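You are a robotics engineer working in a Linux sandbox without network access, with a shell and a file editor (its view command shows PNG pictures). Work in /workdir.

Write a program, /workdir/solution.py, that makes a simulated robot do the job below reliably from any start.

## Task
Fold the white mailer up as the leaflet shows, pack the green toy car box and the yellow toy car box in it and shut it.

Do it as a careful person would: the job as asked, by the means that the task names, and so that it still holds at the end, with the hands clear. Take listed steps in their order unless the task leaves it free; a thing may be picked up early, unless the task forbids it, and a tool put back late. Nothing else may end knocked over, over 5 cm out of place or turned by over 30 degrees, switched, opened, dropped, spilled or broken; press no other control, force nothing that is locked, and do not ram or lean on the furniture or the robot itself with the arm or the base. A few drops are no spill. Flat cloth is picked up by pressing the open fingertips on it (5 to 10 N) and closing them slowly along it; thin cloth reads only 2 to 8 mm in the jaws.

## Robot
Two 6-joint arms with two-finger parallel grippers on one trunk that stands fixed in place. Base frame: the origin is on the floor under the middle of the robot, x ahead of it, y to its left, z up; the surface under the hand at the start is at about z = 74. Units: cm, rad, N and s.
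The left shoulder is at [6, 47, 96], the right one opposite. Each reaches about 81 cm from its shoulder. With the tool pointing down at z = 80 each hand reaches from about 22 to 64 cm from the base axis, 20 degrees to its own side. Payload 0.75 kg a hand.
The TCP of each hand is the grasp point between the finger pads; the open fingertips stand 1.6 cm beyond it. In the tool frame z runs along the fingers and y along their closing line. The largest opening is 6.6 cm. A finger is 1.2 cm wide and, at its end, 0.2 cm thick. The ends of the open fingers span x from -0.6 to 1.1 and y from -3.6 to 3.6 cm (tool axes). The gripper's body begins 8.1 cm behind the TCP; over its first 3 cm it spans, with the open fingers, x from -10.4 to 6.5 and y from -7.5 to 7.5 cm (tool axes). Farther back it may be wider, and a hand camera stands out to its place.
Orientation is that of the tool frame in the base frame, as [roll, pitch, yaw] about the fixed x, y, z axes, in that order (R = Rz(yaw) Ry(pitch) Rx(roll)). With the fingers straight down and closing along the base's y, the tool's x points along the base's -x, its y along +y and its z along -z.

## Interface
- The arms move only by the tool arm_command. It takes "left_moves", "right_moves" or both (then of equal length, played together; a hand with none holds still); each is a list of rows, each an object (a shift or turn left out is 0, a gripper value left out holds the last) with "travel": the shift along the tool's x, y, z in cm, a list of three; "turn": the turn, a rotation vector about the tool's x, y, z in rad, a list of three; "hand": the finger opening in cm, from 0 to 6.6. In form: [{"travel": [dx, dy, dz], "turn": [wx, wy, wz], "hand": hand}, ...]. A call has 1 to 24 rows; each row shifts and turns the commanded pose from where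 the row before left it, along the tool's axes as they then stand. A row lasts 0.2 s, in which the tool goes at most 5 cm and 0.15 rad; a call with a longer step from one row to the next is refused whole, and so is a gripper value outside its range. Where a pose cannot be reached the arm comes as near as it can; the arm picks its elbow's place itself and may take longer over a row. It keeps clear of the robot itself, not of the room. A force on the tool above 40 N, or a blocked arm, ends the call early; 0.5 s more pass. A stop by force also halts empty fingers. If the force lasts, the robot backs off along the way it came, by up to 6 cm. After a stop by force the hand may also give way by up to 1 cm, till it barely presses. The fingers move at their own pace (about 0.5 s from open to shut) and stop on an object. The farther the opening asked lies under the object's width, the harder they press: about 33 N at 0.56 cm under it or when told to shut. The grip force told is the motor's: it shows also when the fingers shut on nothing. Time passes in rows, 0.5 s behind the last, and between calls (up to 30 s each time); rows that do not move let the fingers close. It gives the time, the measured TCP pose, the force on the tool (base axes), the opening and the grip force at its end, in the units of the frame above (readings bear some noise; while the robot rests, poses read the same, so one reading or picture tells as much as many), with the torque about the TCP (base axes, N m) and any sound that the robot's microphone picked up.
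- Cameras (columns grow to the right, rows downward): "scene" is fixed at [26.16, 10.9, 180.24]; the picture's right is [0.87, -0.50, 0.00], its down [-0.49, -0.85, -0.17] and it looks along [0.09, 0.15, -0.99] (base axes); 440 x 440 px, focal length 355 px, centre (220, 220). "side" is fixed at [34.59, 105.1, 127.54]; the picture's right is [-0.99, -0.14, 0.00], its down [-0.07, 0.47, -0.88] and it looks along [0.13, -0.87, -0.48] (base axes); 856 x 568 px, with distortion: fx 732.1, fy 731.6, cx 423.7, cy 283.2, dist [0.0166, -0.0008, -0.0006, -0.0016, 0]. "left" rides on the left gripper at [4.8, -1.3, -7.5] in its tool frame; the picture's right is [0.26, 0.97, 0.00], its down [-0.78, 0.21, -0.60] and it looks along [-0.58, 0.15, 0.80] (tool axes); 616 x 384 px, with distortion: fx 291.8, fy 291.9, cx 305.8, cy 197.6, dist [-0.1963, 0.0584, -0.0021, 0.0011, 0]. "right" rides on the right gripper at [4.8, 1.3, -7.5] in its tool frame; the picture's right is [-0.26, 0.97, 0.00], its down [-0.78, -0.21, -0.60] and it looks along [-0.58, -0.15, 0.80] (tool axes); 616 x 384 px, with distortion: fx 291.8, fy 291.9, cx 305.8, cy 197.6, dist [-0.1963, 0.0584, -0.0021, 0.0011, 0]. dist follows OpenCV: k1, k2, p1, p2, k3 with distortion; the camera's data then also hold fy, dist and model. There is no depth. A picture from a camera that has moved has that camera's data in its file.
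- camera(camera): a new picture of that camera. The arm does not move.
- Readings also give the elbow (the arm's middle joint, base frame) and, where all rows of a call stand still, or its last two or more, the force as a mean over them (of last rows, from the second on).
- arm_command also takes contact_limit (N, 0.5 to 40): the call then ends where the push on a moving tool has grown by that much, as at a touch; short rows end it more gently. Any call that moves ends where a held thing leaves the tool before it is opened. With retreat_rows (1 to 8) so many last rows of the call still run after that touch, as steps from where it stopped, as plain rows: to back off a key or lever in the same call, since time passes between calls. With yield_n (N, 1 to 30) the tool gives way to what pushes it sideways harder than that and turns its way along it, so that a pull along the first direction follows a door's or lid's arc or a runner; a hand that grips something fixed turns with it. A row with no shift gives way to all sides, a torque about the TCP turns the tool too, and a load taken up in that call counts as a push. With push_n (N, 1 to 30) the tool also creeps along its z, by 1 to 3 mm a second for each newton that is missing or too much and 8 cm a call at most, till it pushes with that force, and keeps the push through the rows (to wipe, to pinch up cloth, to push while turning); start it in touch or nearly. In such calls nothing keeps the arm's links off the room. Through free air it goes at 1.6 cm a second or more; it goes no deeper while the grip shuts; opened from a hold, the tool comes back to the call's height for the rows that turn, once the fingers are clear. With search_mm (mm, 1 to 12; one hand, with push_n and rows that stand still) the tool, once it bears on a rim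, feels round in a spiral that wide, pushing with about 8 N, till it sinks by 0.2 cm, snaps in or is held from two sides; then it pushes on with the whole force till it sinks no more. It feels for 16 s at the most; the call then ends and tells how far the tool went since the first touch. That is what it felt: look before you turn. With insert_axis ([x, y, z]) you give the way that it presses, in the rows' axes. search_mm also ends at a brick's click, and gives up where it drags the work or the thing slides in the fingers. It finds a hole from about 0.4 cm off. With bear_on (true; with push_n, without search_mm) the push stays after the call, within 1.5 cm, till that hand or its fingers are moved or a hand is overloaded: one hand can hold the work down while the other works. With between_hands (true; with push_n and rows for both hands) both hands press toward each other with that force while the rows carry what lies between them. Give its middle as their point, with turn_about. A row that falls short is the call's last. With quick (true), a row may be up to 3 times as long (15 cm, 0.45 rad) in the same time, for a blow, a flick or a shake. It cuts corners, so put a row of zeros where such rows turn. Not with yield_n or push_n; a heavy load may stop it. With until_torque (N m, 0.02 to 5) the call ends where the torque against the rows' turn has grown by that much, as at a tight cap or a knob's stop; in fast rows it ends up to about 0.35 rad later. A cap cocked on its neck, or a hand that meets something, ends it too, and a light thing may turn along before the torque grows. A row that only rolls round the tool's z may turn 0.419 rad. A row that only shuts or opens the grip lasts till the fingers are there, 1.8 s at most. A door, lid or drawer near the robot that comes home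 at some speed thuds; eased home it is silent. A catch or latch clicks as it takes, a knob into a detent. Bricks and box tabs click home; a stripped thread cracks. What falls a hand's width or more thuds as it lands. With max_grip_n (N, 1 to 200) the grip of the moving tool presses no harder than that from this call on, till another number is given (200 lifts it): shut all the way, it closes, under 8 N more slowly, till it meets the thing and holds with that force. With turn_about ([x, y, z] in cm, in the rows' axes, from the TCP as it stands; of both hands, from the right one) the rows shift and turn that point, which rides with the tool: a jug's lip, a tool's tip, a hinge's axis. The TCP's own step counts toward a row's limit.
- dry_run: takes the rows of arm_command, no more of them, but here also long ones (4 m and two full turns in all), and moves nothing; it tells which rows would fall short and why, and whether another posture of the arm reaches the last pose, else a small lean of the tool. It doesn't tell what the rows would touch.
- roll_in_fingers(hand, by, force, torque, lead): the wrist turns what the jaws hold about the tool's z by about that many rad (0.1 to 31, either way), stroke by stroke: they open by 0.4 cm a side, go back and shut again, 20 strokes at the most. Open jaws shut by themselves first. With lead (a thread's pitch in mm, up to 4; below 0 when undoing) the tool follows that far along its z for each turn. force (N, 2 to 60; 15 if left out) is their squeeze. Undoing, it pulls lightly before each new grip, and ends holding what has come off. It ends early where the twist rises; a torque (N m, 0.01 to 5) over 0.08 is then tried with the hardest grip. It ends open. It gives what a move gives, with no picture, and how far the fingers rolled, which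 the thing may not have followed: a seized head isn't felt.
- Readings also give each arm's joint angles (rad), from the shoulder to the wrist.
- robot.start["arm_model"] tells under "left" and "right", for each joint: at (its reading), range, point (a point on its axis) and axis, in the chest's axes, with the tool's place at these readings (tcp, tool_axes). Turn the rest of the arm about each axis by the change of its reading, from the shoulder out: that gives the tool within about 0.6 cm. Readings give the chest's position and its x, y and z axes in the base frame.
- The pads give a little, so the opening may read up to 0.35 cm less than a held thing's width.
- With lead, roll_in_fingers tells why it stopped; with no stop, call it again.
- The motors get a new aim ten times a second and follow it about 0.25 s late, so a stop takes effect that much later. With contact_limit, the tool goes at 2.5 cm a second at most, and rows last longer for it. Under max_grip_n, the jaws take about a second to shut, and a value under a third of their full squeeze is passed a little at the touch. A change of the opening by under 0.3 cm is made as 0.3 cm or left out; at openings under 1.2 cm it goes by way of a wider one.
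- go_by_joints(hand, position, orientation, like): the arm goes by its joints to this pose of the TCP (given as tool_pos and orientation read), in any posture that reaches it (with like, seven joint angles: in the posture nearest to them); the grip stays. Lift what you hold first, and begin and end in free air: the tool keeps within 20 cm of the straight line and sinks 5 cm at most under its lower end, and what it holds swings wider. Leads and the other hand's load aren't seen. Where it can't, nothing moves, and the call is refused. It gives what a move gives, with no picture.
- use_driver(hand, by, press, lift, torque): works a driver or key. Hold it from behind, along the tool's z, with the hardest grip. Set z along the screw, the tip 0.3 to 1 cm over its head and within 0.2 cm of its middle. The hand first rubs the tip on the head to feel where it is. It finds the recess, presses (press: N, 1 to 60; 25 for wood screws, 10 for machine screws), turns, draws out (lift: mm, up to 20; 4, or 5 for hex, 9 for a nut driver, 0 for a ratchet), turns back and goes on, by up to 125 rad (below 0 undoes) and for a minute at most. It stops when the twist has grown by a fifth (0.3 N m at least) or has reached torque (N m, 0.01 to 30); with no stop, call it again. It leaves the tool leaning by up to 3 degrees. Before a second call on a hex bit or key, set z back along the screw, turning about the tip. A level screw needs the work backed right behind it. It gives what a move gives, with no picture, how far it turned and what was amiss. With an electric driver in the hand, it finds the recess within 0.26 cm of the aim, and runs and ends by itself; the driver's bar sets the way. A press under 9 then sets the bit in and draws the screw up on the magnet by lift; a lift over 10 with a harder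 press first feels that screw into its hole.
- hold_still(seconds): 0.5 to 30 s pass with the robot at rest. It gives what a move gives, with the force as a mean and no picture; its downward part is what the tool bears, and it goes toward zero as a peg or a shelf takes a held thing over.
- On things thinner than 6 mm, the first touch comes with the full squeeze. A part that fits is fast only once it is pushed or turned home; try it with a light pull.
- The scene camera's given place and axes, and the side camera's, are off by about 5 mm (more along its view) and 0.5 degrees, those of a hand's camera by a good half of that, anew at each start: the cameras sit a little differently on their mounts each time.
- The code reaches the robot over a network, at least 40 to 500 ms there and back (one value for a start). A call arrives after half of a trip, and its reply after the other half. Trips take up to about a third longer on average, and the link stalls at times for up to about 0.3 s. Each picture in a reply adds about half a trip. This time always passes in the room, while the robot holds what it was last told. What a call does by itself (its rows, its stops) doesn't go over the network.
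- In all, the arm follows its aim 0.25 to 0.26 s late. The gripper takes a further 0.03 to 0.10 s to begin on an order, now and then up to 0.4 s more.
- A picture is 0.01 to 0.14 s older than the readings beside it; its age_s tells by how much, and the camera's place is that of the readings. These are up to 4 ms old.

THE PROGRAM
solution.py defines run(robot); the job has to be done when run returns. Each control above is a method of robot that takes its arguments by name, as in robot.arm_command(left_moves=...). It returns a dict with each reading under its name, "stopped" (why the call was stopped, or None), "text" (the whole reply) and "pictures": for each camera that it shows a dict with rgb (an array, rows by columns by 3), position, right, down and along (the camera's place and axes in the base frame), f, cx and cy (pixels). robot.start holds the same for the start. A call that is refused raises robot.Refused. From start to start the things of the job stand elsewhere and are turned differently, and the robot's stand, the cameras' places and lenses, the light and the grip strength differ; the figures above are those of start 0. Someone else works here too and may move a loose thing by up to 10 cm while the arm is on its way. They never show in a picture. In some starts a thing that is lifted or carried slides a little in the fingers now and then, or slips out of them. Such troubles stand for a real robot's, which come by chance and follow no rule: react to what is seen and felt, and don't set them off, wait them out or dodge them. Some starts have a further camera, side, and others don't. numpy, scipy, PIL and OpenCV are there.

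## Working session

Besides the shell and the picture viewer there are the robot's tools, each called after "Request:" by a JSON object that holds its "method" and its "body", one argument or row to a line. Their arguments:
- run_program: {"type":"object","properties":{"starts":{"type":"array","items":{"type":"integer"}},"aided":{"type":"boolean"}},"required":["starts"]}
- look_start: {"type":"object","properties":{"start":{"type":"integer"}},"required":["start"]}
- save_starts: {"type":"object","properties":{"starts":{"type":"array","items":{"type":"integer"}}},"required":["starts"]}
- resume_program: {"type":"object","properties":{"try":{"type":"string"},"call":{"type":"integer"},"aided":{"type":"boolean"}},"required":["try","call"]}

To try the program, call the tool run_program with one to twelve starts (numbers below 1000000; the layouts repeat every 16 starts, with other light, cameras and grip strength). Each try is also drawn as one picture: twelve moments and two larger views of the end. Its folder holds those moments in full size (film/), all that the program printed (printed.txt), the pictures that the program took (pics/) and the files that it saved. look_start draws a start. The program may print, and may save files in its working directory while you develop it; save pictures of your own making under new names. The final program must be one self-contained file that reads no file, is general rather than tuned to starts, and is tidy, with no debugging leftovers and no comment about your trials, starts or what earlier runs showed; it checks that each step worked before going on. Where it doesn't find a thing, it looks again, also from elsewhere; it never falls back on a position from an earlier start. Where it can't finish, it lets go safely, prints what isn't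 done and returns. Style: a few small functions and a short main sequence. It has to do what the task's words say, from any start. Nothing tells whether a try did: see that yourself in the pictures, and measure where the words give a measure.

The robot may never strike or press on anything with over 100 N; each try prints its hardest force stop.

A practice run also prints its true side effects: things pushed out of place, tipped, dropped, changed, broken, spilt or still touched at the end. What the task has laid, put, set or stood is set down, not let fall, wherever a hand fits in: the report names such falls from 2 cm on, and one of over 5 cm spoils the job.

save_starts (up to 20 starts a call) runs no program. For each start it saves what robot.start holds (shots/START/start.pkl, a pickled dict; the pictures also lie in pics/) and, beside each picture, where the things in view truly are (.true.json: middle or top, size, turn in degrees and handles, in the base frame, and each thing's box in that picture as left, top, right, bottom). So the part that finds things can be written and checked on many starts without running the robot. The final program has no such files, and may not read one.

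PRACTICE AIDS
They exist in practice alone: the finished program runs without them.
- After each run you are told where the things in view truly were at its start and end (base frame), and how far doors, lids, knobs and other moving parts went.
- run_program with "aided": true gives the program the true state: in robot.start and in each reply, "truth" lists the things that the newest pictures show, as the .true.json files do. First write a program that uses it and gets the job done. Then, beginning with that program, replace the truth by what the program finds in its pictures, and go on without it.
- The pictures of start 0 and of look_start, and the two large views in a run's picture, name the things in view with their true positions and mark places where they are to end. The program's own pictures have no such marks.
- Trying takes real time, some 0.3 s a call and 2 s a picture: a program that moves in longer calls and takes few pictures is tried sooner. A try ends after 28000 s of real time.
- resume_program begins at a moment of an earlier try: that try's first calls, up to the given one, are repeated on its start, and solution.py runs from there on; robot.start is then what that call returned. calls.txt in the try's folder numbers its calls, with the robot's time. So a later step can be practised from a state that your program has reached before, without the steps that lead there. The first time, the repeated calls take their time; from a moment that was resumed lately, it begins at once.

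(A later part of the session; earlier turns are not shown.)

```bash
cd /workdir && cat src/c_sight.py src/d_mailer.py
```

```text
# ---------------------------------------------------------------- seeing

NAMES = list(PANELS)
FREE_TABLE = (17.5, 65.0), (-45.0, 66.0)
CELL = 0.05


def pattern_cells(points):
    return np.clip((np.asarray(points)[..., :2] + 30) / CELL, 0, 1199)


def pattern_map():
    """The number of the panel at each place of the flat blank."""
    cells = np.full((1200, 1200), -1, np.int16)
    for index, panel in enumerate(PANELS.values()):
        cv2.fillPoly(cells, [pattern_cells(panel.outline).astype(np.int32)], index)
    return cells


def pattern_edges(step=0.45):
    """Points along each panel's outline: the panel's number, the point and the outward direction."""
    rows = []
    for index, panel in enumerate(PANELS.values()):
        outline = np.array(panel.outline)
        sense = np.sign(cv2.contourArea(outline.astype(np.float32), True))
        for a, b in zip(outline, np.roll(outline, -1, axis=0)):
            count, (du, dv) = max(1, round(np.linalg.norm(b - a) / step)), sense * unit(b - a)
            rows += [[index, *(a + (b - a) * (k + 0.5) / count), CARD / 2, dv, -du, 0] for k in range(count)]
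    rows = np.array(rows)
    return rows[:, 0].astype(int), rows[:, 1:4], rows[:, 4:]


PATTERN = pattern_map()
EDGE_PANEL, EDGE_POINT, EDGE_OUT = pattern_edges()


class Shape:
    """The mailer's panels in the room."""

    def __init__(self, frame, folds):
        placed = place_panels(folds).values()
        self.R = np.array([frame.axes @ R for R, _ in placed])
        self.shift = frame([shift for _, shift in placed])

    def world(self, panel, points):
        return np.einsum("...ij,...j->...i", self.R[panel], points) + self.shift[panel]

    def outlines(self):
        return [self.world(k, np.array([[u, v, CARD / 2] for u, v in PANELS[name].outline])) for k, name in enumerate(NAMES)]

    def cast(self, eye, points):
        """The first panel on the ray from the eye through each point (-1: none), and how far beyond the point."""
        start = np.einsum("kji,kj->ki", self.R, eye - self.shift)
        rays = np.einsum("kji,nj->nki", self.R, points - eye)
        share = (np.where(start[:, 2] > CARD / 2, CARD, 0) - start[:, 2]) / (rays[..., 2] + 1e-9)
        cells = pattern_cells(start + share[..., None] * rays).astype(int)
        share[(PATTERN[cells[..., 1], cells[..., 0]] != np.arange(len(NAMES))) | (share < 0)] = 99
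        return np.where(share.min(1) < 99, share.argmin(1), -1), (share.min(1) - 1) * np.linalg.norm(points - eye, axis=1)


class View:
    """A picture with the camera's axes (columns of R) and place; parts of the robot are masked out."""

    def __init__(self, picture, R, eye, hulls=()):
        self.R, self.eye = R, eye
        self.focal = np.array([picture["f"], picture.get("fy", picture["f"])])
        self.centre, self.dist = np.array([picture["cx"], picture["cy"]]), picture.get("dist", np.zeros(5))
        self.rgb = gaussian_filter(np.asarray(picture["rgb"], np.float32), (0.7, 0.7, 0)) + 4
        self.pale = np.minimum(self.rgb[..., 2] / self.rgb[..., 0], 1.1)          # wood is warm, card is not
        self.light = np.log(self.rgb.mean(2))
        self.hidden = np.zeros(self.pale.shape, np.uint8)
        for hull in hulls:
            self.hide(hull)

    def hide(self, corners):
        between = np.linspace(corners[:, None], corners[None], 12).reshape(-1, 3)
        between = between[self.ahead(between, 0.3)]
        if len(between) > 2:
            outline = cv2.convexHull(np.clip(self.project(between), -3000, 3000).astype(np.int32))
            cv2.fillPoly(self.hidden, [outline], 1)
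            cv2.polylines(self.hidden, [outline], True, 1, 12)

    def ahead(self, points, cosine=0.45):
        return (points - self.eye) @ self.R[:, 2] > cosine * np.linalg.norm(points - self.eye, axis=-1)

    def nudged(self, nudge):
        return spin(nudge[:3]) @ self.R, self.eye + nudge[3:]

    def project(self, points, nudge=None):
        R, eye = (self.R, self.eye) if nudge is None else self.nudged(nudge)
        local = (points - eye) @ R
        x, y = np.moveaxis(local[..., :2] / np.maximum(local[..., 2:], 1e-3), -1, 0)
        (k1, k2, p1, p2, k3), r2 = self.dist, x * x + y * y
        gain = 1 + r2 * (k1 + r2 * (k2 + r2 * k3))
        bent = [x * gain + 2 * p1 * x * y + p2 * (r2 + 2 * x * x), y * gain + p1 * (r2 + 2 * y * y) + 2 * p2 * x * y]
        return np.stack(bent, -1) * self.focal + self.centre

    def sample(self, layer, pixels, outside=np.nan):
        return map_coordinates(layer, [pixels[..., 1], pixels[..., 0]], np.float32, order=1, cval=outside)

    def on_plane(self, points, height=TABLE):
        """Where the rays through the points meet a level plane."""
        drop = np.maximum(self.eye[2] - points[..., 2:], 1e-3)
        return self.eye + (points - self.eye) * (self.eye[2] - height) / drop

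    def edges(self, shape):
        """The mailer's edges that this view shows: panel, point on it, normal in the picture, whether wood is behind."""
        panel, flat, out = EDGE_PANEL, EDGE_POINT, EDGE_OUT
        sight = self.eye - shape.world(panel, flat)
        sight /= np.linalg.norm(sight, axis=1, keepdims=True)
        facing = (sight * shape.R[panel, :, 2]).sum(1)
        flat = flat + np.sign(facing)[:, None] * CARD / 2 * Z
        at, inside = shape.world(panel, flat), shape.world(panel, flat - 0.2 * out)
        across = np.cross(shape.world(panel, flat + np.cross(out, Z)) - at, sight)
        across *= np.sign(((at - inside) * across).sum(1, keepdims=True)) / np.linalg.norm(across, axis=1, keepdims=True)
        pixel = self.project(at)
        tangent = self.project(shape.world(panel, flat + 0.02 * np.cross(out, Z))) - pixel
        normal = tangent[:, ::-1] * [1, -1] / (np.linalg.norm(tangent, axis=1, keepdims=True) + 1e-9)
        normal *= np.sign(((self.project(at + 0.02 * across) - pixel) * normal).sum(1, keepdims=True))
        beside, gap = shape.cast(self.eye, at + 0.55 * across)
        flush = (beside >= 0) & (np.abs((shape.R[beside, :, 2] * shape.R[panel, :, 2]).sum(1)) > 0.9) & (gap < 2.5)
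        table = self.on_plane(at + across)
        wood = (beside < 0) & np.all([(table[:, k] > low) & (table[:, k] < high) for k, (low, high) in enumerate(FREE_TABLE)], 0)
        seen = (shape.cast(self.eye, inside)[1] > -0.15) & ~flush & self.ahead(at) & (self.sample(self.hidden, pixel, 1) == 0)
        return panel[seen], flat[seen], pixel[seen], normal[seen], wood[seen]

    def contrast(self, pixel, normal, wood, offsets):
        """How much like an edge of card it looks at these offsets along the normals, from 0 to about 1."""
        line = pixel[:, None] + offsets[:, None] * normal[:, None]
        step = lambda layer: self.sample(layer, line - normal[:, None]) - self.sample(layer, line + normal[:, None])
        strength = np.where(wood[:, None], step(self.pale) / 0.16, np.abs(step(self.light)) / 0.22)
        return np.nan_to_num(strength) * (self.sample(self.hidden, line, 1) == 0)

    def match(self, shape, reach):
        """Edges of the mailer with the pixel where each is found, within `reach` pixels."""
        panel, flat, pixel, normal, wood = self.edges(shape)
        offsets = np.arange(-reach - 0.5, reach + 0.6, 0.5)
        strength = self.contrast(pixel, normal, wood, offsets)
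        peaks = (strength[:, 1:-1] >= strength[:, :-2]) & (strength[:, 1:-1] > strength[:, 2:])
        best = (np.minimum(strength[:, 1:-1], 1) * peaks * (1 - 0.4 * np.abs(offsets[1:-1]) / reach)).argmax(1)
        a, b, c = (strength[np.arange(len(best)), best + k] for k in range(3))
        offset = offsets[best + 1] + 0.25 * np.clip((a - c) / np.minimum(a - 2 * b + c, -1e-6), -1, 1)
        found = (b > 0.35) & peaks.any(1)
        weight = np.where(wood, 1.0, 0.5)
        return [array[found] for array in (panel, flat, pixel + offset[:, None] * normal, normal, weight)]

    def score(self, shape):
        """For each point of the mailer's edges about +0.5 if it is there and -0.5 if not, and its pixel."""
        _, _, pixel, normal, wood = self.edges(shape)
        strength = np.clip(self.contrast(pixel, normal, wood, np.linspace(-1.5, 1.5, 5)).max(1), 0, 1)
        return np.where(wood, strength - 0.45, 0.7 * (strength - 0.4)), pixel

    def evidence(self, shape):
        """The sum of the scores, in which points that crowd together share one vote."""
        score, pixel = self.score(shape)
        return (score / np.exp(-cdist(pixel, pixel, "sqeuclidean") / 6).sum(1)).sum()


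def fit(views, slacks, place, folds, flaps, reaches, place_slack=5.0):
    """Adjust the mailer's place, the angles of `flaps` and the cameras' poses until the edges agree with the views.

    Slacks tell how far each may be off (cameras: degrees, cm); gives the place and the folds.
    """
    slack = np.r_[[place_slack] * 3, [10.0] * len(flaps), np.ravel([[np.radians(a)] * 3 + [b] * 3 for a, b in slacks])]

    def unpack(z):
        x = np.zeros(len(slack))
        x[slack > 0] = z * slack[slack > 0]
        bent = {name: folds.get(name, 0.0) + change for name, change in zip(flaps, x[3:])}
        return place + x[:3], {**folds, **bent}, x[3 + len(flaps):].reshape(-1, 6)

    def errors(z, matches, scale):
        moved, bent, nudges = unpack(z)
        shape = Shape(Frame(*moved), bent)
        rows = [weight * np.arctan(((view.project(shape.world(panel, flat), nudge) - pixel) * normal).sum(1) / scale)
                for view, nudge, (panel, flat, pixel, normal, weight) in zip(views, nudges, matches)]
        return np.r_[np.concatenate(rows), z]

    z, poses = np.zeros((slack > 0).sum()), [(view.R, view.eye) for view in views]
    for reach in reaches:
        moved, bent, nudges = unpack(z)
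        matches = []
        for view, nudge, pose in zip(views, nudges, poses):
            view.R, view.eye = view.nudged(nudge)
            matches.append(view.match(Shape(Frame(*moved), bent), reach))
            view.R, view.eye = pose
        z = least_squares(errors, z, args=(matches, max(1.0, reach / 2.5)), max_nfev=8).x
    place, folds, nudges = unpack(z)
    for view, nudge in zip(views, nudges):
        view.R, view.eye = view.nudged(nudge)
    return place, folds


def table_map(view, layers, cell, height=TABLE):
    """Layers of the view as they lie over the free table, rows along x; what is not seen is nan."""
    x, y = (np.arange(low, high, cell) for low, high in FREE_TABLE)
    points = np.stack([*np.meshgrid(x, y, indexing="ij"), np.full((len(x), len(y)), height)], -1)
    pixels = view.project(points)
    seen = view.ahead(points) & (view.sample(view.hidden, pixels, 1) == 0)
    return np.array([np.where(seen, view.sample(layer, pixels), np.nan) for layer in layers])


def search(view, place, folds, yaws, cell=0.4):
    """The place on the table where the mailer's silhouette best covers what is pale."""
    pale = table_map(view, [view.pale], cell)[0]
    wood = np.nanmedian(pale)
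    card = np.nan_to_num(np.clip((pale - wood) / 0.13 - 1.2, -1, 1))
    half, found = round(34 / cell), []
    card = np.pad(card, half).astype(np.float32)
    for yaw in yaws:
        mask = np.zeros((2 * half + 1,) * 2, np.uint8)
        for outline in Shape(Frame(*place[:2], yaw), folds).outlines():
            cells = (view.on_plane(outline)[:, :2] - place[:2]) / cell + half
            cv2.fillPoly(mask, [np.round(cells[:, ::-1]).astype(np.int32)], 1)
        template = 2.0 * mask - cv2.dilate(mask, np.ones((9, 9), np.uint8))
        _, best, _, (column, row) = cv2.minMaxLoc(cv2.matchTemplate(card, template.astype(np.float32), cv2.TM_CCORR))
        found.append((best, FREE_TABLE[0][0] + row * cell, FREE_TABLE[1][0] + column * cell, yaw))
    return np.array(max(found)[1:])


CAR, COLOURS = np.array([8.5, 4.0, 1.8]), ("green", "yellow")


def paint_map(view, colour, cell, height):
    """Where that car box's paint shows, judged against the wood's own hue, and where nothing is seen."""
    red, green, blue = np.moveaxis(np.log(view.rgb + 12), 2, 0)
    hues = green - red, green - blue
    table = table_map(view, hues, 0.5)
    warm = table[1] - table[0] > 0.2
    wood = np.median(table[:, warm], axis=1) if warm.sum() > 400 else np.array([-0.17, 0.27])
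    greener, yellower = table_map(view, hues, cell, height) - wood[:, None, None]
    if colour == "green":
        return (greener > 0.33) & (yellower > -0.3), np.isnan(greener)
    return (yellower > 0.22) & (greener > -0.04) & (greener < 0.25), np.isnan(greener)


def find_car(view, colour, floor=0.0, cell=0.12):
    """Place (x, y, yaw of its length) of a toy car box that lies `floor` above the table, or None."""
    height, square = TABLE + floor + CAR[2], lambda size: np.ones((size, size), np.uint8)
    paint, unseen = (mask.astype(np.uint8) for mask in paint_map(view, colour, cell, height))
    paint, unseen = cv2.morphologyEx(paint, cv2.MORPH_OPEN, square(2)), cv2.dilate(unseen, square(5), borderValue=1)
    _, blobs, stats, _ = cv2.connectedComponentsWithStats(cv2.dilate(paint, square(15)))
    ways, found = np.array([turn(Z, a)[:2, 0] for a in range(0, 360, 10)]), []
    for blob in np.flatnonzero(stats[1:, cv2.CC_STAT_AREA] * cell ** 2 > 15) + 1:
        cells = np.argwhere((blobs == blob) & (paint > 0))
        points = cells * cell + np.array(FREE_TABLE)[:, 0]
        reach, middle = (points @ ways.T).max(0), points.mean(0)
        free = unseen[tuple(cells[(points @ ways.T).argmax(0)].T)] == 0

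        def errors(place):
            corners = view.on_plane(Frame(*place)(CUBE * CAR / 2 + (floor + CAR[2] / 2) * Z), height)
            beyond = (corners[:, :2] @ ways.T).max(0) - reach
            return np.where(free, beyond, np.minimum(beyond, 0))

        if free.mean() > 0.45:
            best = min((least_squares(errors, [*middle, yaw], x_scale=[1, 1, 10], loss="soft_l1", f_scale=0.15)
                        for yaw in (0, 60, 120)), key=lambda result: result.cost)
            pixel = np.linalg.norm([*middle, height] - view.eye) / view.focal[0]
            found.append((np.abs(best.fun[free]).mean() / (0.3 + 2.8 * pixel), list(best.x)))
    return np.array(min(found)[1]) if found and min(found)[0] < 1 else None


WORK = np.array([37.2, 5.0, -90.0])                     # where both arms reach all of the mailer
STANDING = WORK + [1.3, 0, 0], [1.8, 1.5, 4]            # the same with its walls up, and how far it may be off
SHUTTING = np.array([37.2, 2.0, -90.0])                 # nearer to the right arm, which shuts the lid
LOOSE = [name for name in NAMES[1:] if "top" not in name and "inner" not in name]


class Mailer:
    """Where the mailer lies, how far each of its flaps is folded and what is in it, as last seen."""

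    def __init__(self, rig):
        self.rig, self.place, self.folds, self.contents = rig, WORK, {}, set()

    @property
    def frame(self):
        return Frame(*self.place)

    @property
    def shape(self):
        return Shape(self.frame, self.folds)

    def locate(self):
        """Search the whole table for the flat blank, with the hands out of the way."""
        for u in (31, 36, 26):
            stand_clear(self.rig, u)
            view = self.rig.look()
            place = search(view, self.place, self.folds, np.arange(-270, 90, 4))
            self.place, _ = fit([view], [(0.1, 0.7)], place, self.folds, [], (6, 3, 2))
            score, _ = view.score(self.shape)
            if len(score) > 150 and score.mean() > 0.2:
                self.rig.scene_pose = view.R, view.eye
                return
        raise Failure("the mailer was not found")

    def track(self, view):
        """The place that best explains a scene view: the last one, adjusted, or one found by a search."""
        found = self.place
        for _ in range(2):
            found = search(view, found, self.folds, found[2] + np.arange(-36, 37, 4))
        near, far = (fit([view], [(0, 0)], start, self.folds, [], (7, 4, 2))[0] for start in (self.place, found))
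        return far if self.evidence([view], far, self.folds) > self.evidence([view], near, self.folds) + 4 else near

    @staticmethod
    def evidence(views, place, folds):
        return sum(view.evidence(Shape(Frame(*place), folds)) for view in views)

    def confirm(self):
        """Make sure, before a hand comes down, that the mailer still lies where it was."""
        view = self.rig.look()
        place = self.track(view)
        better = self.evidence([view], place, self.folds) > self.evidence([view], self.place, self.folds) + 4
        if better and (np.abs(place - self.place) > [1, 1, 4]).any():
            raise Failure("the mailer has moved")

    def inspect(self, expected=None, *scans):
        """Look at the mailer from above and, with the hands' cameras, from both sides."""
        rig = self.rig
        rig.travel({arm: Frame(*WORK, arm.side).pose([23, 0.5, 12], down(20), X, OPEN) for arm in rig.arms}, clear=9, exact=False)
        self.measure([rig.look(arm) for arm in (None, *rig.arms)], expected or {}, scans)

    def measure(self, views, expected, scans):
        """Fit the place and the folds to views, the scene's first; each scan lists folds to be tried."""
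        before = self.folds
        self.folds = max({**before, **expected}, before, key=lambda folds: self.evidence(views, self.place, folds))
        self.place = self.track(views[0])
        self.folds = {**before, **expected}
        for scan in scans:
            self.folds = max(({**self.folds, **folds} for folds in scan), key=lambda folds: self.evidence(views, self.place, folds))
        slacks = [(0, 0)] + [(0.4, 0.15)] * (len(views) - 1)
        self.place, self.folds = fit(views, slacks, self.place, self.folds, [name for name in LOOSE if name in self.folds], (4, 3, 2))

    def angle(self, name):
        return self.folds.get(name, 0.0)

    def lies_at(self, place, slack):
        return bool((np.abs(self.place - place) < slack).all())


def stand_clear(rig, u=31, cameras=(Y, -Y)):
    """Both hands go to the sides, high up, with the least turn of the wrist."""
    def aside(arm):
        poses = [Frame(*WORK, arm.side).pose([u, 6, 24], down(18, -90), camera, OPEN) for camera in cameras]
        return min(poses, key=lambda pose: np.abs(arm.joints_for(pose, POSTURE) - arm.aimed).max())

    rig.swing({arm: aside(arm) for arm in rig.arms})


# ---------------------------------------------------------------- calibration

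SURVEY = [  # fingertips, fingers and camera of the poses from which a hand sees the flat blank
    ([11, -3, 13], down(8), -Y),
    ([13, 3, 13], down(20), X),
    ([20, 0, 13], down(68, -10), Z),
    ([10, 6, 14], down(42), -X),
    ([10, 7, 12], down(18, -40), Y),
    ([12, 8, 9], down(50, -8), Y),
    ([11, -3, 7], down(48, 5), -Y),
    ([13, -6, 10], down(22, -95), X - 0.5 * Y),
]


def sight_blank(view, place):
    """Find the pose of a hand's camera from the flat blank; False if the blank is not made out."""
    shape = Shape(Frame(*place), {})
    _, _, pixel, normal, wood = view.edges(shape)
    shifts = np.mgrid[-56:57:4, -56:57:4].reshape(2, -1).T
    pale = np.where(view.hidden > 0, np.nan, view.pale)
    probe = lambda k: view.sample(pale, shifts[:, None] + (pixel + k * normal)[wood])
    right, below = shifts[sum(np.nansum(np.clip(probe(-k) - probe(k), -0.2, 0.2), 1) for k in (4, 9, 15)).argmax()]
    view.R = view.R @ spin(np.array([below, -right, 0]) / view.focal[0] / 1.1)
    fit([view], [(8, 4)], place, {}, [], (18, 12, 8, 5, 3, 2), place_slack=0)
    score, _ = view.score(shape)
    return (score > 0).sum() > 70 and score.mean() > 0.12


def adjust(rig, sightings):
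    """Fit the errors of the joint readings, of the cameras' mounts and of the scene camera to the sightings."""
    pivot = np.array([37, 10, TABLE])
    slack = np.r_[np.tile(np.r_[np.radians([3.0] * 6 + [0.35] * 3), [0.3] * 3], 2), np.radians(0.6), 1.2, 1.2, 0.05]

    def errors(z):
        x, rows = z * slack, []
        for arm, own in zip(rig.arms, x[:24].reshape(2, 12)):
            arm.offset, arm.mount = own[:6], own[6:]
        twist = spin(x[24] * Z)
        for arm, q, seen_axes, seen_place in sightings:
            (axes, place), tip = arm.lens(q), arm.true_pose(q).tip
            swing = twist @ seen_axes @ axes.T
            rows += [(pivot + twist @ (seen_place - pivot) + x[25:] + swing @ (tip - place) - tip) / 0.1, rotvec(swing) / 0.005]
        return np.r_[np.arcsinh(np.ravel(rows) / 2) * 2, z]

    z = least_squares(errors, np.zeros(len(slack))).x
    errors(z)
    x = z * slack
    moved = lambda R, p: (spin(x[24] * Z) @ R, pivot + spin(x[24] * Z) @ (p - pivot) + x[25:])
    rig.scene_pose = moved(*rig.scene_pose)
    sightings[:] = [(arm, q, *moved(R, p)) for arm, q, R, p in sightings]


def calibrate(rig, mailer, poses, sightings):
    """Look at the blank with both hands from these poses; sightings count only if it has stayed in place."""
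    for _ in range(3):
        place, new = mailer.place, []
        frame = Frame(WORK[0], np.clip(place[1], 5, 10), WORK[2])
        for pose in poses:
            rig.swing({arm: frame.seen_by(arm).pose(*pose, OPEN) for arm in rig.arms})
            views = {arm: rig.look(arm) for arm in rig.arms}
            new += [(arm, arm.q, view.R, view.eye) for arm, view in views.items() if sight_blank(view, place)]
        mailer.locate()
        if np.abs(mailer.place - place).max() < 0.4 and all(sum(row[0] is arm for row in new) > 1 for arm in rig.arms):
            sightings += new
            adjust(rig, sightings)
            return mailer.locate()
    raise Failure("the hands' cameras did not make out the mailer")


# ---------------------------------------------------------------- bringing the blank to the middle

def drag_blank(mailer, goal, push=18.0):
    """Slide the mailer toward a place with shut fingers pressed on it: one hand fetches it, two turn it."""
    rig, place = mailer.rig, mailer.place
    if mailer.angle("back wall") < 20 and (abs(place[1] - goal[1]) > 6 or place[0] > 39):
        spots, goal = {rig.left if place[1] > goal[1] - 4 else rig.right: 0}, [36, goal[1], place[2]]
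    else:
        spots = dict.fromkeys(rig.arms, 12.5)
    ways = {}
    for arm, u in spots.items():
        work = Frame(*WORK, arm.side)
        tips = np.array([Frame(*stage, arm.side)([u, 0, CARD]) for stage in np.linspace(place, goal, 8)])
        R = aim(work.axes @ down(25), -work.axes[:, 1])
        ways[arm] = [Pose(tip, R, 0.0, push * (0.38 * unit(step) - Z)) for tip, step in zip(tips, np.gradient(tips, axis=0))]
    rig.travel({arm: Pose(way[0].tip + 1.5 * Z, way[0].R, 0.0) for arm, way in ways.items()}, clear=8)
    rig.move({arm: way[0]._replace(force=-push * Z) for arm, way in ways.items()}, speed=2)
    rig.move(ways, speed=6)
    rig.move({arm: [Pose(arm.now.tip + rise * Z, arm.now.R) for rise in (0, 6)] for arm in ways})
```

```bash
cd /workdir && cat src/e_fold.py
```

```text
# ---------------------------------------------------------------- folding

class Crease(namedtuple("Crease", "at out up length")):
    """A fold line through `at`; its flap lies along `out` and folds toward `up`."""

    def along(self, angle):
        return np.cos(np.radians(angle)) * self.out + np.sin(np.radians(angle)) * self.up

    def point(self, angle, radius, behind=0.0):
        return self.at + radius * self.along(angle) - behind * self.along(angle + 90)

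    def resistance(self, angle, radius):
        """The push that holds the flap at an angle."""
        bend = np.radians(min(angle, 17 + (angle - 17) / 3))
        return 1.5 * self.length * bend / radius * self.along(angle + 90)


def steps(start, end, step=10):
    return np.linspace(start, end, int(np.ceil(abs(end - start) / step)) + 1)[1:]


def ramp(x, xs, ys):
    return float(np.interp(x, xs, ys))


class Holder:
    """Shut fingers that pin the card to the table and push back against the other hand."""

    def __init__(self, mailer, arm, u, v, lean, push=22.0, camera=-Y, clear=5, rise=2.0, look=True):
        self.rig, self.frame, self.arm, self.rise = mailer.rig, mailer.frame, arm, rise
        at = lambda w, force=None: self.frame.seen_by(arm).pose([u, v, w], down(lean), camera, force=force)
        self.pose = at(CARD + 0.05, -push * Z)
        self.rig.travel({arm: at(1.2)}, clear, before_descent=mailer.confirm if look else None)
        self.rig.move({arm: self.pose}, speed=2)

    def against(self, arm, path, speed):
        back = lambda pose: self.pose.force - (0 if pose.force is None else 0.7 * pose.force * [1, 1, 0])
        self.rig.move({arm: path, self.arm: [self.pose._replace(force=back(pose)) for pose in path]}, speed=speed)

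    def leave(self):
        self.rig.move({self.arm: self.pose._replace(force=-3 * Z)})
        tip, R = self.arm.now[:2]
        away = tip + self.rise * Z - 12 * unit(R[:, 2] * [1, 1, 0])
        self.rig.move({self.arm: [Pose(tip + 0.3 * Z - (self.rise - 2) * R[:, 2], R), Pose(away, R)]})


def hold_inside(mailer, arm):
    camera = Y + 0.5 * X
    mailer.rig.travel({arm: mailer.frame.seen_by(arm).pose([9, -3, 9], down(20), camera)}, clear=9, exact=False)
    return Holder(mailer, arm, 1.5, -1.3, 20, camera=camera, clear=9, rise=9.5)


def flick(rig, arm, holder, at, crease, width, preload, lift=60):
    """Raise a flap that lies flat; gives its crease as felt.

    One open finger is set on the table and drawn against the flap's free edge, carries the edge up
    by friction and lets it go, so that the flap stands off the table.
    """
    foot = crease.at * [1, 1, 0] + width * crease.out
    felt = lambda: (arm.now.tip - at(foot).tip) @ holder.frame.seen_by(arm).axes
    rig.travel({arm: at(foot + 0.9 * crease.out + 3 * Z)}, clear=8)
    rig.move({arm: at(foot + 0.9 * crease.out + 0.8 * Z)}, speed=5)
    rig.move({arm: at(foot + 0.9 * crease.out, -4 * Z)}, speed=2)
    floor = np.clip(felt()[2], -0.4, 0.4) * Z
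    holder.against(arm, [at(foot + floor + (1 - t) * 0.9 * crease.out, -t * preload * crease.out - 2.5 * Z)
                         for t in np.linspace(0.2, 1, 5)], speed=3)
    crease = crease._replace(at=crease.at + floor + np.clip(felt() @ crease.out, -0.5, 0.5) * crease.out)
    holder.against(arm, [at(crease.point(a, width - 0.1, 0.1), -preload * crease.along(a)) for a in (0.47 * lift, lift)], speed=20)
    holder.against(arm, [at(crease.point(lift, width + 0.8)), at(crease.point(0.6 * lift, width + 1.8))], speed=8)
    return crease


def push_path(at, crease, width, start, end, reach=1.5):
    """The finger gets in behind a flap that stands off the table and pushes it on."""
    path = []
    for angle in steps(start, end):
        radius = width - ramp(angle, [0, 50], [0.1, reach])
        force = crease.resistance(angle, radius) - ramp(angle, [10, 50], [4, 0]) * crease.along(angle)
        path.append(at(crease.point(angle, radius, 0.14), force, angle))
    return path


def fold_front_wall(mailer, effort, angle=162):
    """Card springs back, so this wall, like each flap, is folded far past upright."""
    rig, arm, width = mailer.rig, mailer.rig.right, 6.01
    side = mailer.frame.seen_by(arm)
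    holder = Holder(mailer, rig.left, -0.5, 4, 42)
    at = lambda point, force=None, a=0: side.pose(point, down(ramp(a, [30, 120], [9, 24]), -90), X, OPEN, -Y, force)
    wall = flick(rig, arm, holder, at, Crease(np.array([4, -5.4, 0.14]), -Y, Z, 17), width, 13 + 2 * effort)
    rig.move({arm: [at(wall.point(15, width + 1.2)), at(wall.point(3, width + 0.9))]}, speed=6)
    path = push_path(at, wall, width, 0, angle)
    holder.against(arm, [at(wall.point(3, width), 3 * Y)] + path, speed=6)
    rig.insist(arm, path[-1])
    holder.against(arm, push_path(at, wall, width, angle, 110) + [at(wall.point(80, r), a=100) for r in (4.5, 9)], speed=8)
    holder.leave()


def on_ear(side, wall, angle, grip=0.0, shift=0 * X, force=None):
    """Jaws on the back wall's ear, with the wall at an angle."""
    bend, slant = (ramp(angle, [0, 45, 90, 120, 150], ys) for ys in ([50, 36, 4, -27, -49], [0, 22, 33, 21, -3]))
    ear, held = (Crease(wall.point(a, 4.2), X, wall.along(a + 90), 5.6) for a in (angle, min(angle, 150)))
    upright = wall.along(min(angle, 150))
    fingers = -np.cos(np.radians(slant)) * held.along(bend) - np.sin(np.radians(slant)) * upright
    return side.pose(ear.point(bend, 1.7, 0.14) + shift, fingers, -upright, grip, held.along(bend - 90), force)


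def take_ear(mailer, start, effort):
    """Take the back wall's right ear between the jaws; gives the wall's crease as felt."""
    rig, arm = mailer.rig, mailer.rig.right
    side, wall = mailer.frame.seen_by(arm), Crease(np.array([8.49, 5.4, 0.14]), Y, Z, 17)
    if start > 0:
        rig.travel({arm: on_ear(side, wall, start, 5, 6 * X + Z)}, clear=9, before_descent=mailer.confirm)
        rig.move({arm: [on_ear(side, wall, start, grip) for grip in (5, 1.3)]}, speed=4)
        rig.grip(arm, 0, 25)
    else:
        holder = Holder(mailer, rig.left, 1, 8.4, 40)
        at = lambda point, force=None: side.pose(point, down(15), -Y, OPEN, X, force)
        ear = flick(rig, arm, holder, at, Crease(np.array([8.49, 8.4, 0.14]), X, Z, 5.6), 4.91, 11 + 2 * effort)
        wall = wall._replace(at=ear.at - 3 * Y)
        jaws = lambda grip, *shift: on_ear(side, wall, 0, grip, np.array(shift))
        rig.move({arm: [jaws(4, 4.6, -0.8, 1), jaws(4, 4.4, -0.8, -1.1)]}, speed=8)
        holder.against(arm, [jaws(4, 1.8, -0.6, -1.1), jaws(4, 0, 0, 0), jaws(1.3, 0, 0, 0)], speed=4)
        rig.grip(arm, 0, 25)
        holder.leave()
    if not 0.08 < arm.width < 0.6:
        raise Failure("the ear is not between the jaws")
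    return wall


def fold_back_wall(mailer, effort, angle=158):
    """Turn the back wall by its ear; the holding hand changes its place before the lid comes over."""
    rig, arm = mailer.rig, mailer.rig.right
    start = mailer.angle("back wall") * (mailer.angle("back wall") > 12)
    side, wall = mailer.frame.seen_by(arm), take_ear(mailer, start, effort)
    eased = lambda a, b: [on_ear(side, wall, a) for a in steps(a, b)]

    def turned(a, b, press):
        force = lambda a: wall.resistance(a, 4.2) - ramp(a, [50, 90, 120, 153], press) * wall.along(a)
        return [on_ear(side, wall, a, force=force(a)) for a in steps(a, b)]

    if start < 45:
        holder = Holder(mailer, rig.left, 2, -2.3, 42, push=25, camera=Y, look=False)
        holder.against(arm, turned(start, 85, [2, 2, 2, 2]) + eased(85, 45), speed=6)
        holder.leave()
    holder = Holder(mailer, rig.left, 14.2, -1, 42, look=False)
    path = turned(max(start, 45), angle, [3, 12, 9, 2])
    holder.against(arm, path, speed=6)
    rig.insist(arm, path[-1])
    holder.against(arm, eased(angle, 88), speed=6)
    rig.grip(arm, 2.5)
    rig.move({arm: on_ear(side, wall, 88, 2.5, 6 * X + 2 * Z)})
    holder.leave()


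def fold_ear(rig, arm, holder, end, angle=163):
    """Sweep the front (end = -1) or back (1) ear in with shut fingers.

    They pass low under the lid's wing at the back, and start close to the wall at the front, where the ear is bent out.
    """
    side = holder.frame.seen_by(arm)
    ear = Crease(np.array([8.49, 5.6 * end, 1.3]), X, -end * Y, 5.6)

    def at(point, a=0, force=None):
        fingers = down(ramp(a, [-100, -15], [27, 50]), ramp(a, [60, 140], [0, -12 * end]))
        return side.pose(point, fingers, Y if end > 0 else 0.5 * Z - Y, force=force)

    def swept(a):
        point = ear.point(a, ramp(a, [-100, -15], [4, 3.3]), 0.27 + 0.5 * abs(np.cos(np.radians(a))))
        return at(point + ramp(a, [-100, -15], [1.3, 0]) * Z, a, ear.resistance(max(a, 0), 3.3))

    entry = [at([16.5, 12.5, 4.3]), at([11, 12.5, 1.3])] if end > 0 else [at([5.8, -10, w], -110) for w in (8, 2.6)]
    path = [swept(a) for a in steps(-15 if end > 0 else -105, angle, 15)]
    rig.travel({arm: entry[0]}, clear=8)
    holder.against(arm, entry[1:] + path, speed=8)
    rig.insist(arm, path[-1])
    holder.against(arm, path[-2:-7:-1] + [at([18, 2 * end, 4])], speed=8)


def stand_front_wall(rig, arm, holder, angle, effort):
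    """Push the front wall, which leans out at an angle, upright from outside."""
    side, outside = holder.frame.seen_by(arm), 6.7 + 5.5 / np.tan(np.radians(np.clip(angle, 55, 78)))
    at = lambda u, v, w=2.6, force=None: side.pose([u, -v, w], down(52, -25), -Y, force=force)
    rig.travel({arm: at(17, outside - 1, 6)}, clear=8, posture=FLIPPED)
    holder.against(arm, [at(12, outside), at(6.5, outside - 0.5), at(6.5, 5.6 - 0.3 * effort, force=4 * Y)], speed=8)
    holder.against(arm, [at(6.5, 7.8), at(12, 7.8), at(17, 7, 6)], speed=12)


def on_lid(mailer, arm, u=1.5, height=15.2, grip=None, force=None):
    """Jaws across the open lid and its tuck flap, from above."""
    tilt = mailer.angle("back wall") + 0.6 * mailer.angle("lid") - 90
    point = np.array([u, 5.4, 0]) + height * turn(X, tilt) @ Z
    return mailer.frame.seen_by(arm).pose(point, turn(X, 0.4 * tilt) @ down(42), -X, grip, None, force)


def take_lid(mailer, arm, look=True):
    """Take the open lid and hold it upright, which also holds the mailer in its place."""
    rig, at = mailer.rig, partial(on_lid, mailer, arm)
    rig.travel({arm: at(13, 19, OPEN)}, clear=16, before_descent=mailer.confirm if look else None)
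    rig.move({arm: [at(6, 18), at(grip=5), at(grip=1.5)]}, speed=6)
    rig.grip(arm, 0)
    if not 0.08 < arm.width < 1.0:
        raise Failure("the lid is not between the jaws")
    mailer.folds.update({"back wall": 87.0, "lid": 0.0})
    rig.move({arm: at(force=-6 * Z)}, speed=3)


def leave_lid(mailer, arm, place):
    """Slide the mailer to a place by its lid and let go."""
    at, mailer.place = partial(on_lid, mailer, arm), place
    mailer.rig.move({arm: at()}, speed=4)
    mailer.rig.grip(arm, 4.5)
    mailer.rig.move({arm: [at(6, 18), at(16, 19)]})


OUTER_WALL = Crease(np.array([8.83, 0, 0.14]), X, Z, 11)


def raise_side(rig, arm, holder, effort):
    """Lift a side's whole flap, so that its three creases all begin to give."""
    side = holder.frame.seen_by(arm)
    at = lambda point, force=None, a=0: side.pose(point, down(ramp(a, [30, 120], [12, 24])), -Y, OPEN, X, force)
    arc = flick(rig, arm, holder, at, OUTER_WALL._replace(at=np.array([12.5, -0.5, 0.14])), 8.81, 9 + effort, 40)
    flap = arc._replace(at=arc.at - 3.67 * X)
    rig.move({arm: [at(flap.point(8, 14)), at(flap.point(1.5, 13.4))]}, speed=6)
    path = push_path(at, flap, 12.48, 0, 80)
    holder.against(arm, [at(flap.point(1.5, 12.48), -2 * X)] + path, speed=8)
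    holder.against(arm, path[-2:-5:-1] + [at(flap.point(40, 15), a=80)], speed=10)


def on_side(side, point, lean, grip, force=None, finger=-X):
    """Jaws across a side wall, with the inner finger (or another) at a point."""
    v, forward = ramp(lean, [5, 16], [-0.75, -2.4]), ramp(lean, [5, 16, 30], [17, 13, 10])
    pose = side.pose(np.array(point) + v * Y, turn(Y, lean) @ turn(X, forward) @ -Z, -Y, grip or 0, finger, force)
    return pose._replace(grip=grip)


def on_inner_wall(outer, roll, reach):
    """A point `reach` from the inner wall's hinge, with the outer wall and the roll over it at these angles."""
    hinge = OUTER_WALL.point(outer, 6.12) + 0.66 * OUTER_WALL.along(outer + roll / 2)
    return OUTER_WALL._replace(at=hinge).point(outer + roll, reach, 0.14)


def astride_side(side, roll, reach, height):
    """One fingertip on the inner wall, the other backing the upright outer wall."""
    a, b = on_inner_wall(88.5, roll, reach), OUTER_WALL.point(88.5, height, 0.14)
    return on_side(side, a, np.degrees(np.arctan2(a[2] - b[2], b[0] - a[0])), np.linalg.norm(a - b), -Z)


def roll_side(rig, arm, holder):
    """Stand the outer wall against the ears and roll the inner wall over them."""
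    side = holder.frame.seen_by(arm)
    rig.move({arm: [on_side(side, [24, 0, 11], 30, 0), on_side(side, [23, 0, 2], 40, 0)]})
    path = [on_side(side, on_inner_wall(outer, roll, reach), lean, grip, -X) for outer, roll, reach, lean, grip in (
        (20, 20, 4.3, 40, 0), (30, 30, 3.5, 40, 0), (45, 30, 2.4, 43, 3), (62, 30, 1.6, 45, 4.4), (80, 35, 1.3, 45, 4.4), (88, 55, 1.3, 47, 4.2))]
    holder.against(arm, [on_side(side, [20, 0, 3.5], 40, 0)] + path, speed=6)
    holder.against(arm, [astride_side(side, 74, 1.4, 5), astride_side(side, 88, 1.7, 4.9)], speed=3)


def close_side(rig, arm, side):
    """Pinch the inner wall against the outer one and slide down on them, which leads the tabs into their slots."""
    jaws, clicks = partial(on_side, side, finger=X), rig.clicks
    path = [astride_side(side, *row) for row in ((102, 2.2, 4.4), (114, 3, 3.6), (126, 3.7, 2.7), (138, 4.2, 2))]
    rig.move({arm: path + [jaws([9, 0, 1.9], 12, 4, -2 * Z), jaws([9, 0, 1.6], 2, 4, -2 * Z)]}, speed=3)
    for lean, grip in ((-1, 3.4), (-3, 2.8), (-2, 2.2), (0, 1.7)):
        rig.move({arm: jaws([9, 0, 1.6], lean, grip)}, speed=2)
    for squeeze in (11, 13, 16):
        rig.move({arm: jaws([9, 0, 1.7], 3, 1.3)}, speed=2)
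        rig.grip(arm, 0, squeeze)
        if arm.width > 1.5:
            continue
        wall = side.local(arm.now.tip)[0] + arm.width / 2
        for w, lean, push in ((1.4, 3, 15), (1.1, 0, 21), (0.8, -3, 23), (1.2, 0, 2)):
            if rig.clicks < clicks + 2 or push == 2:
                rig.move({arm: jaws([wall - 0.45, 0, w], lean, None, -push * Z)}, speed=1)
        if rig.clicks > clicks:
            break
    if not 0.6 < arm.width < 1.1:
        raise Failure("the inner wall did not come against the outer wall")
    return rig.clicks - clicks


def press_side(rig, arm, side, clicks):
    """Press a side wall's top level, and on until both of its tabs have clicked home."""
    wall, wanted = side.local(arm.now.tip)[0], rig.clicks + 2 - clicks
    over = lambda inward, w, grip=0.35, force=None: on_side(side, [wall - inward, -0.9, w], 0, grip, force, 0 * X)
    rig.grip(arm, 2.8)
    rig.move({arm: [over(0.1, 3.5, 2.8), over(0.1, 7.8, 2.8)]}, speed=8)
    rig.move({arm: over(0.1, 7.3)}, speed=2)
    if arm.width > 0.6:
        raise Failure("the side wall does not stay down")
    for count, (inward, push) in enumerate(((0.1, 20), (0.35, 20), (0.2, 24))):
        if count < 2 or rig.clicks < wanted:
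            rig.move({arm: [over(inward, 7), over(inward, 6.5), over(inward, 6.4, force=-push * Z)]}, speed=2)
            rig.move({arm: [over(inward, 6.4, force=-2 * Z), over(inward, 7.3)]}, speed=2)
    rig.move({arm: [over(0, 8.5), over(-9, 10, 0)]}, speed=8)
```

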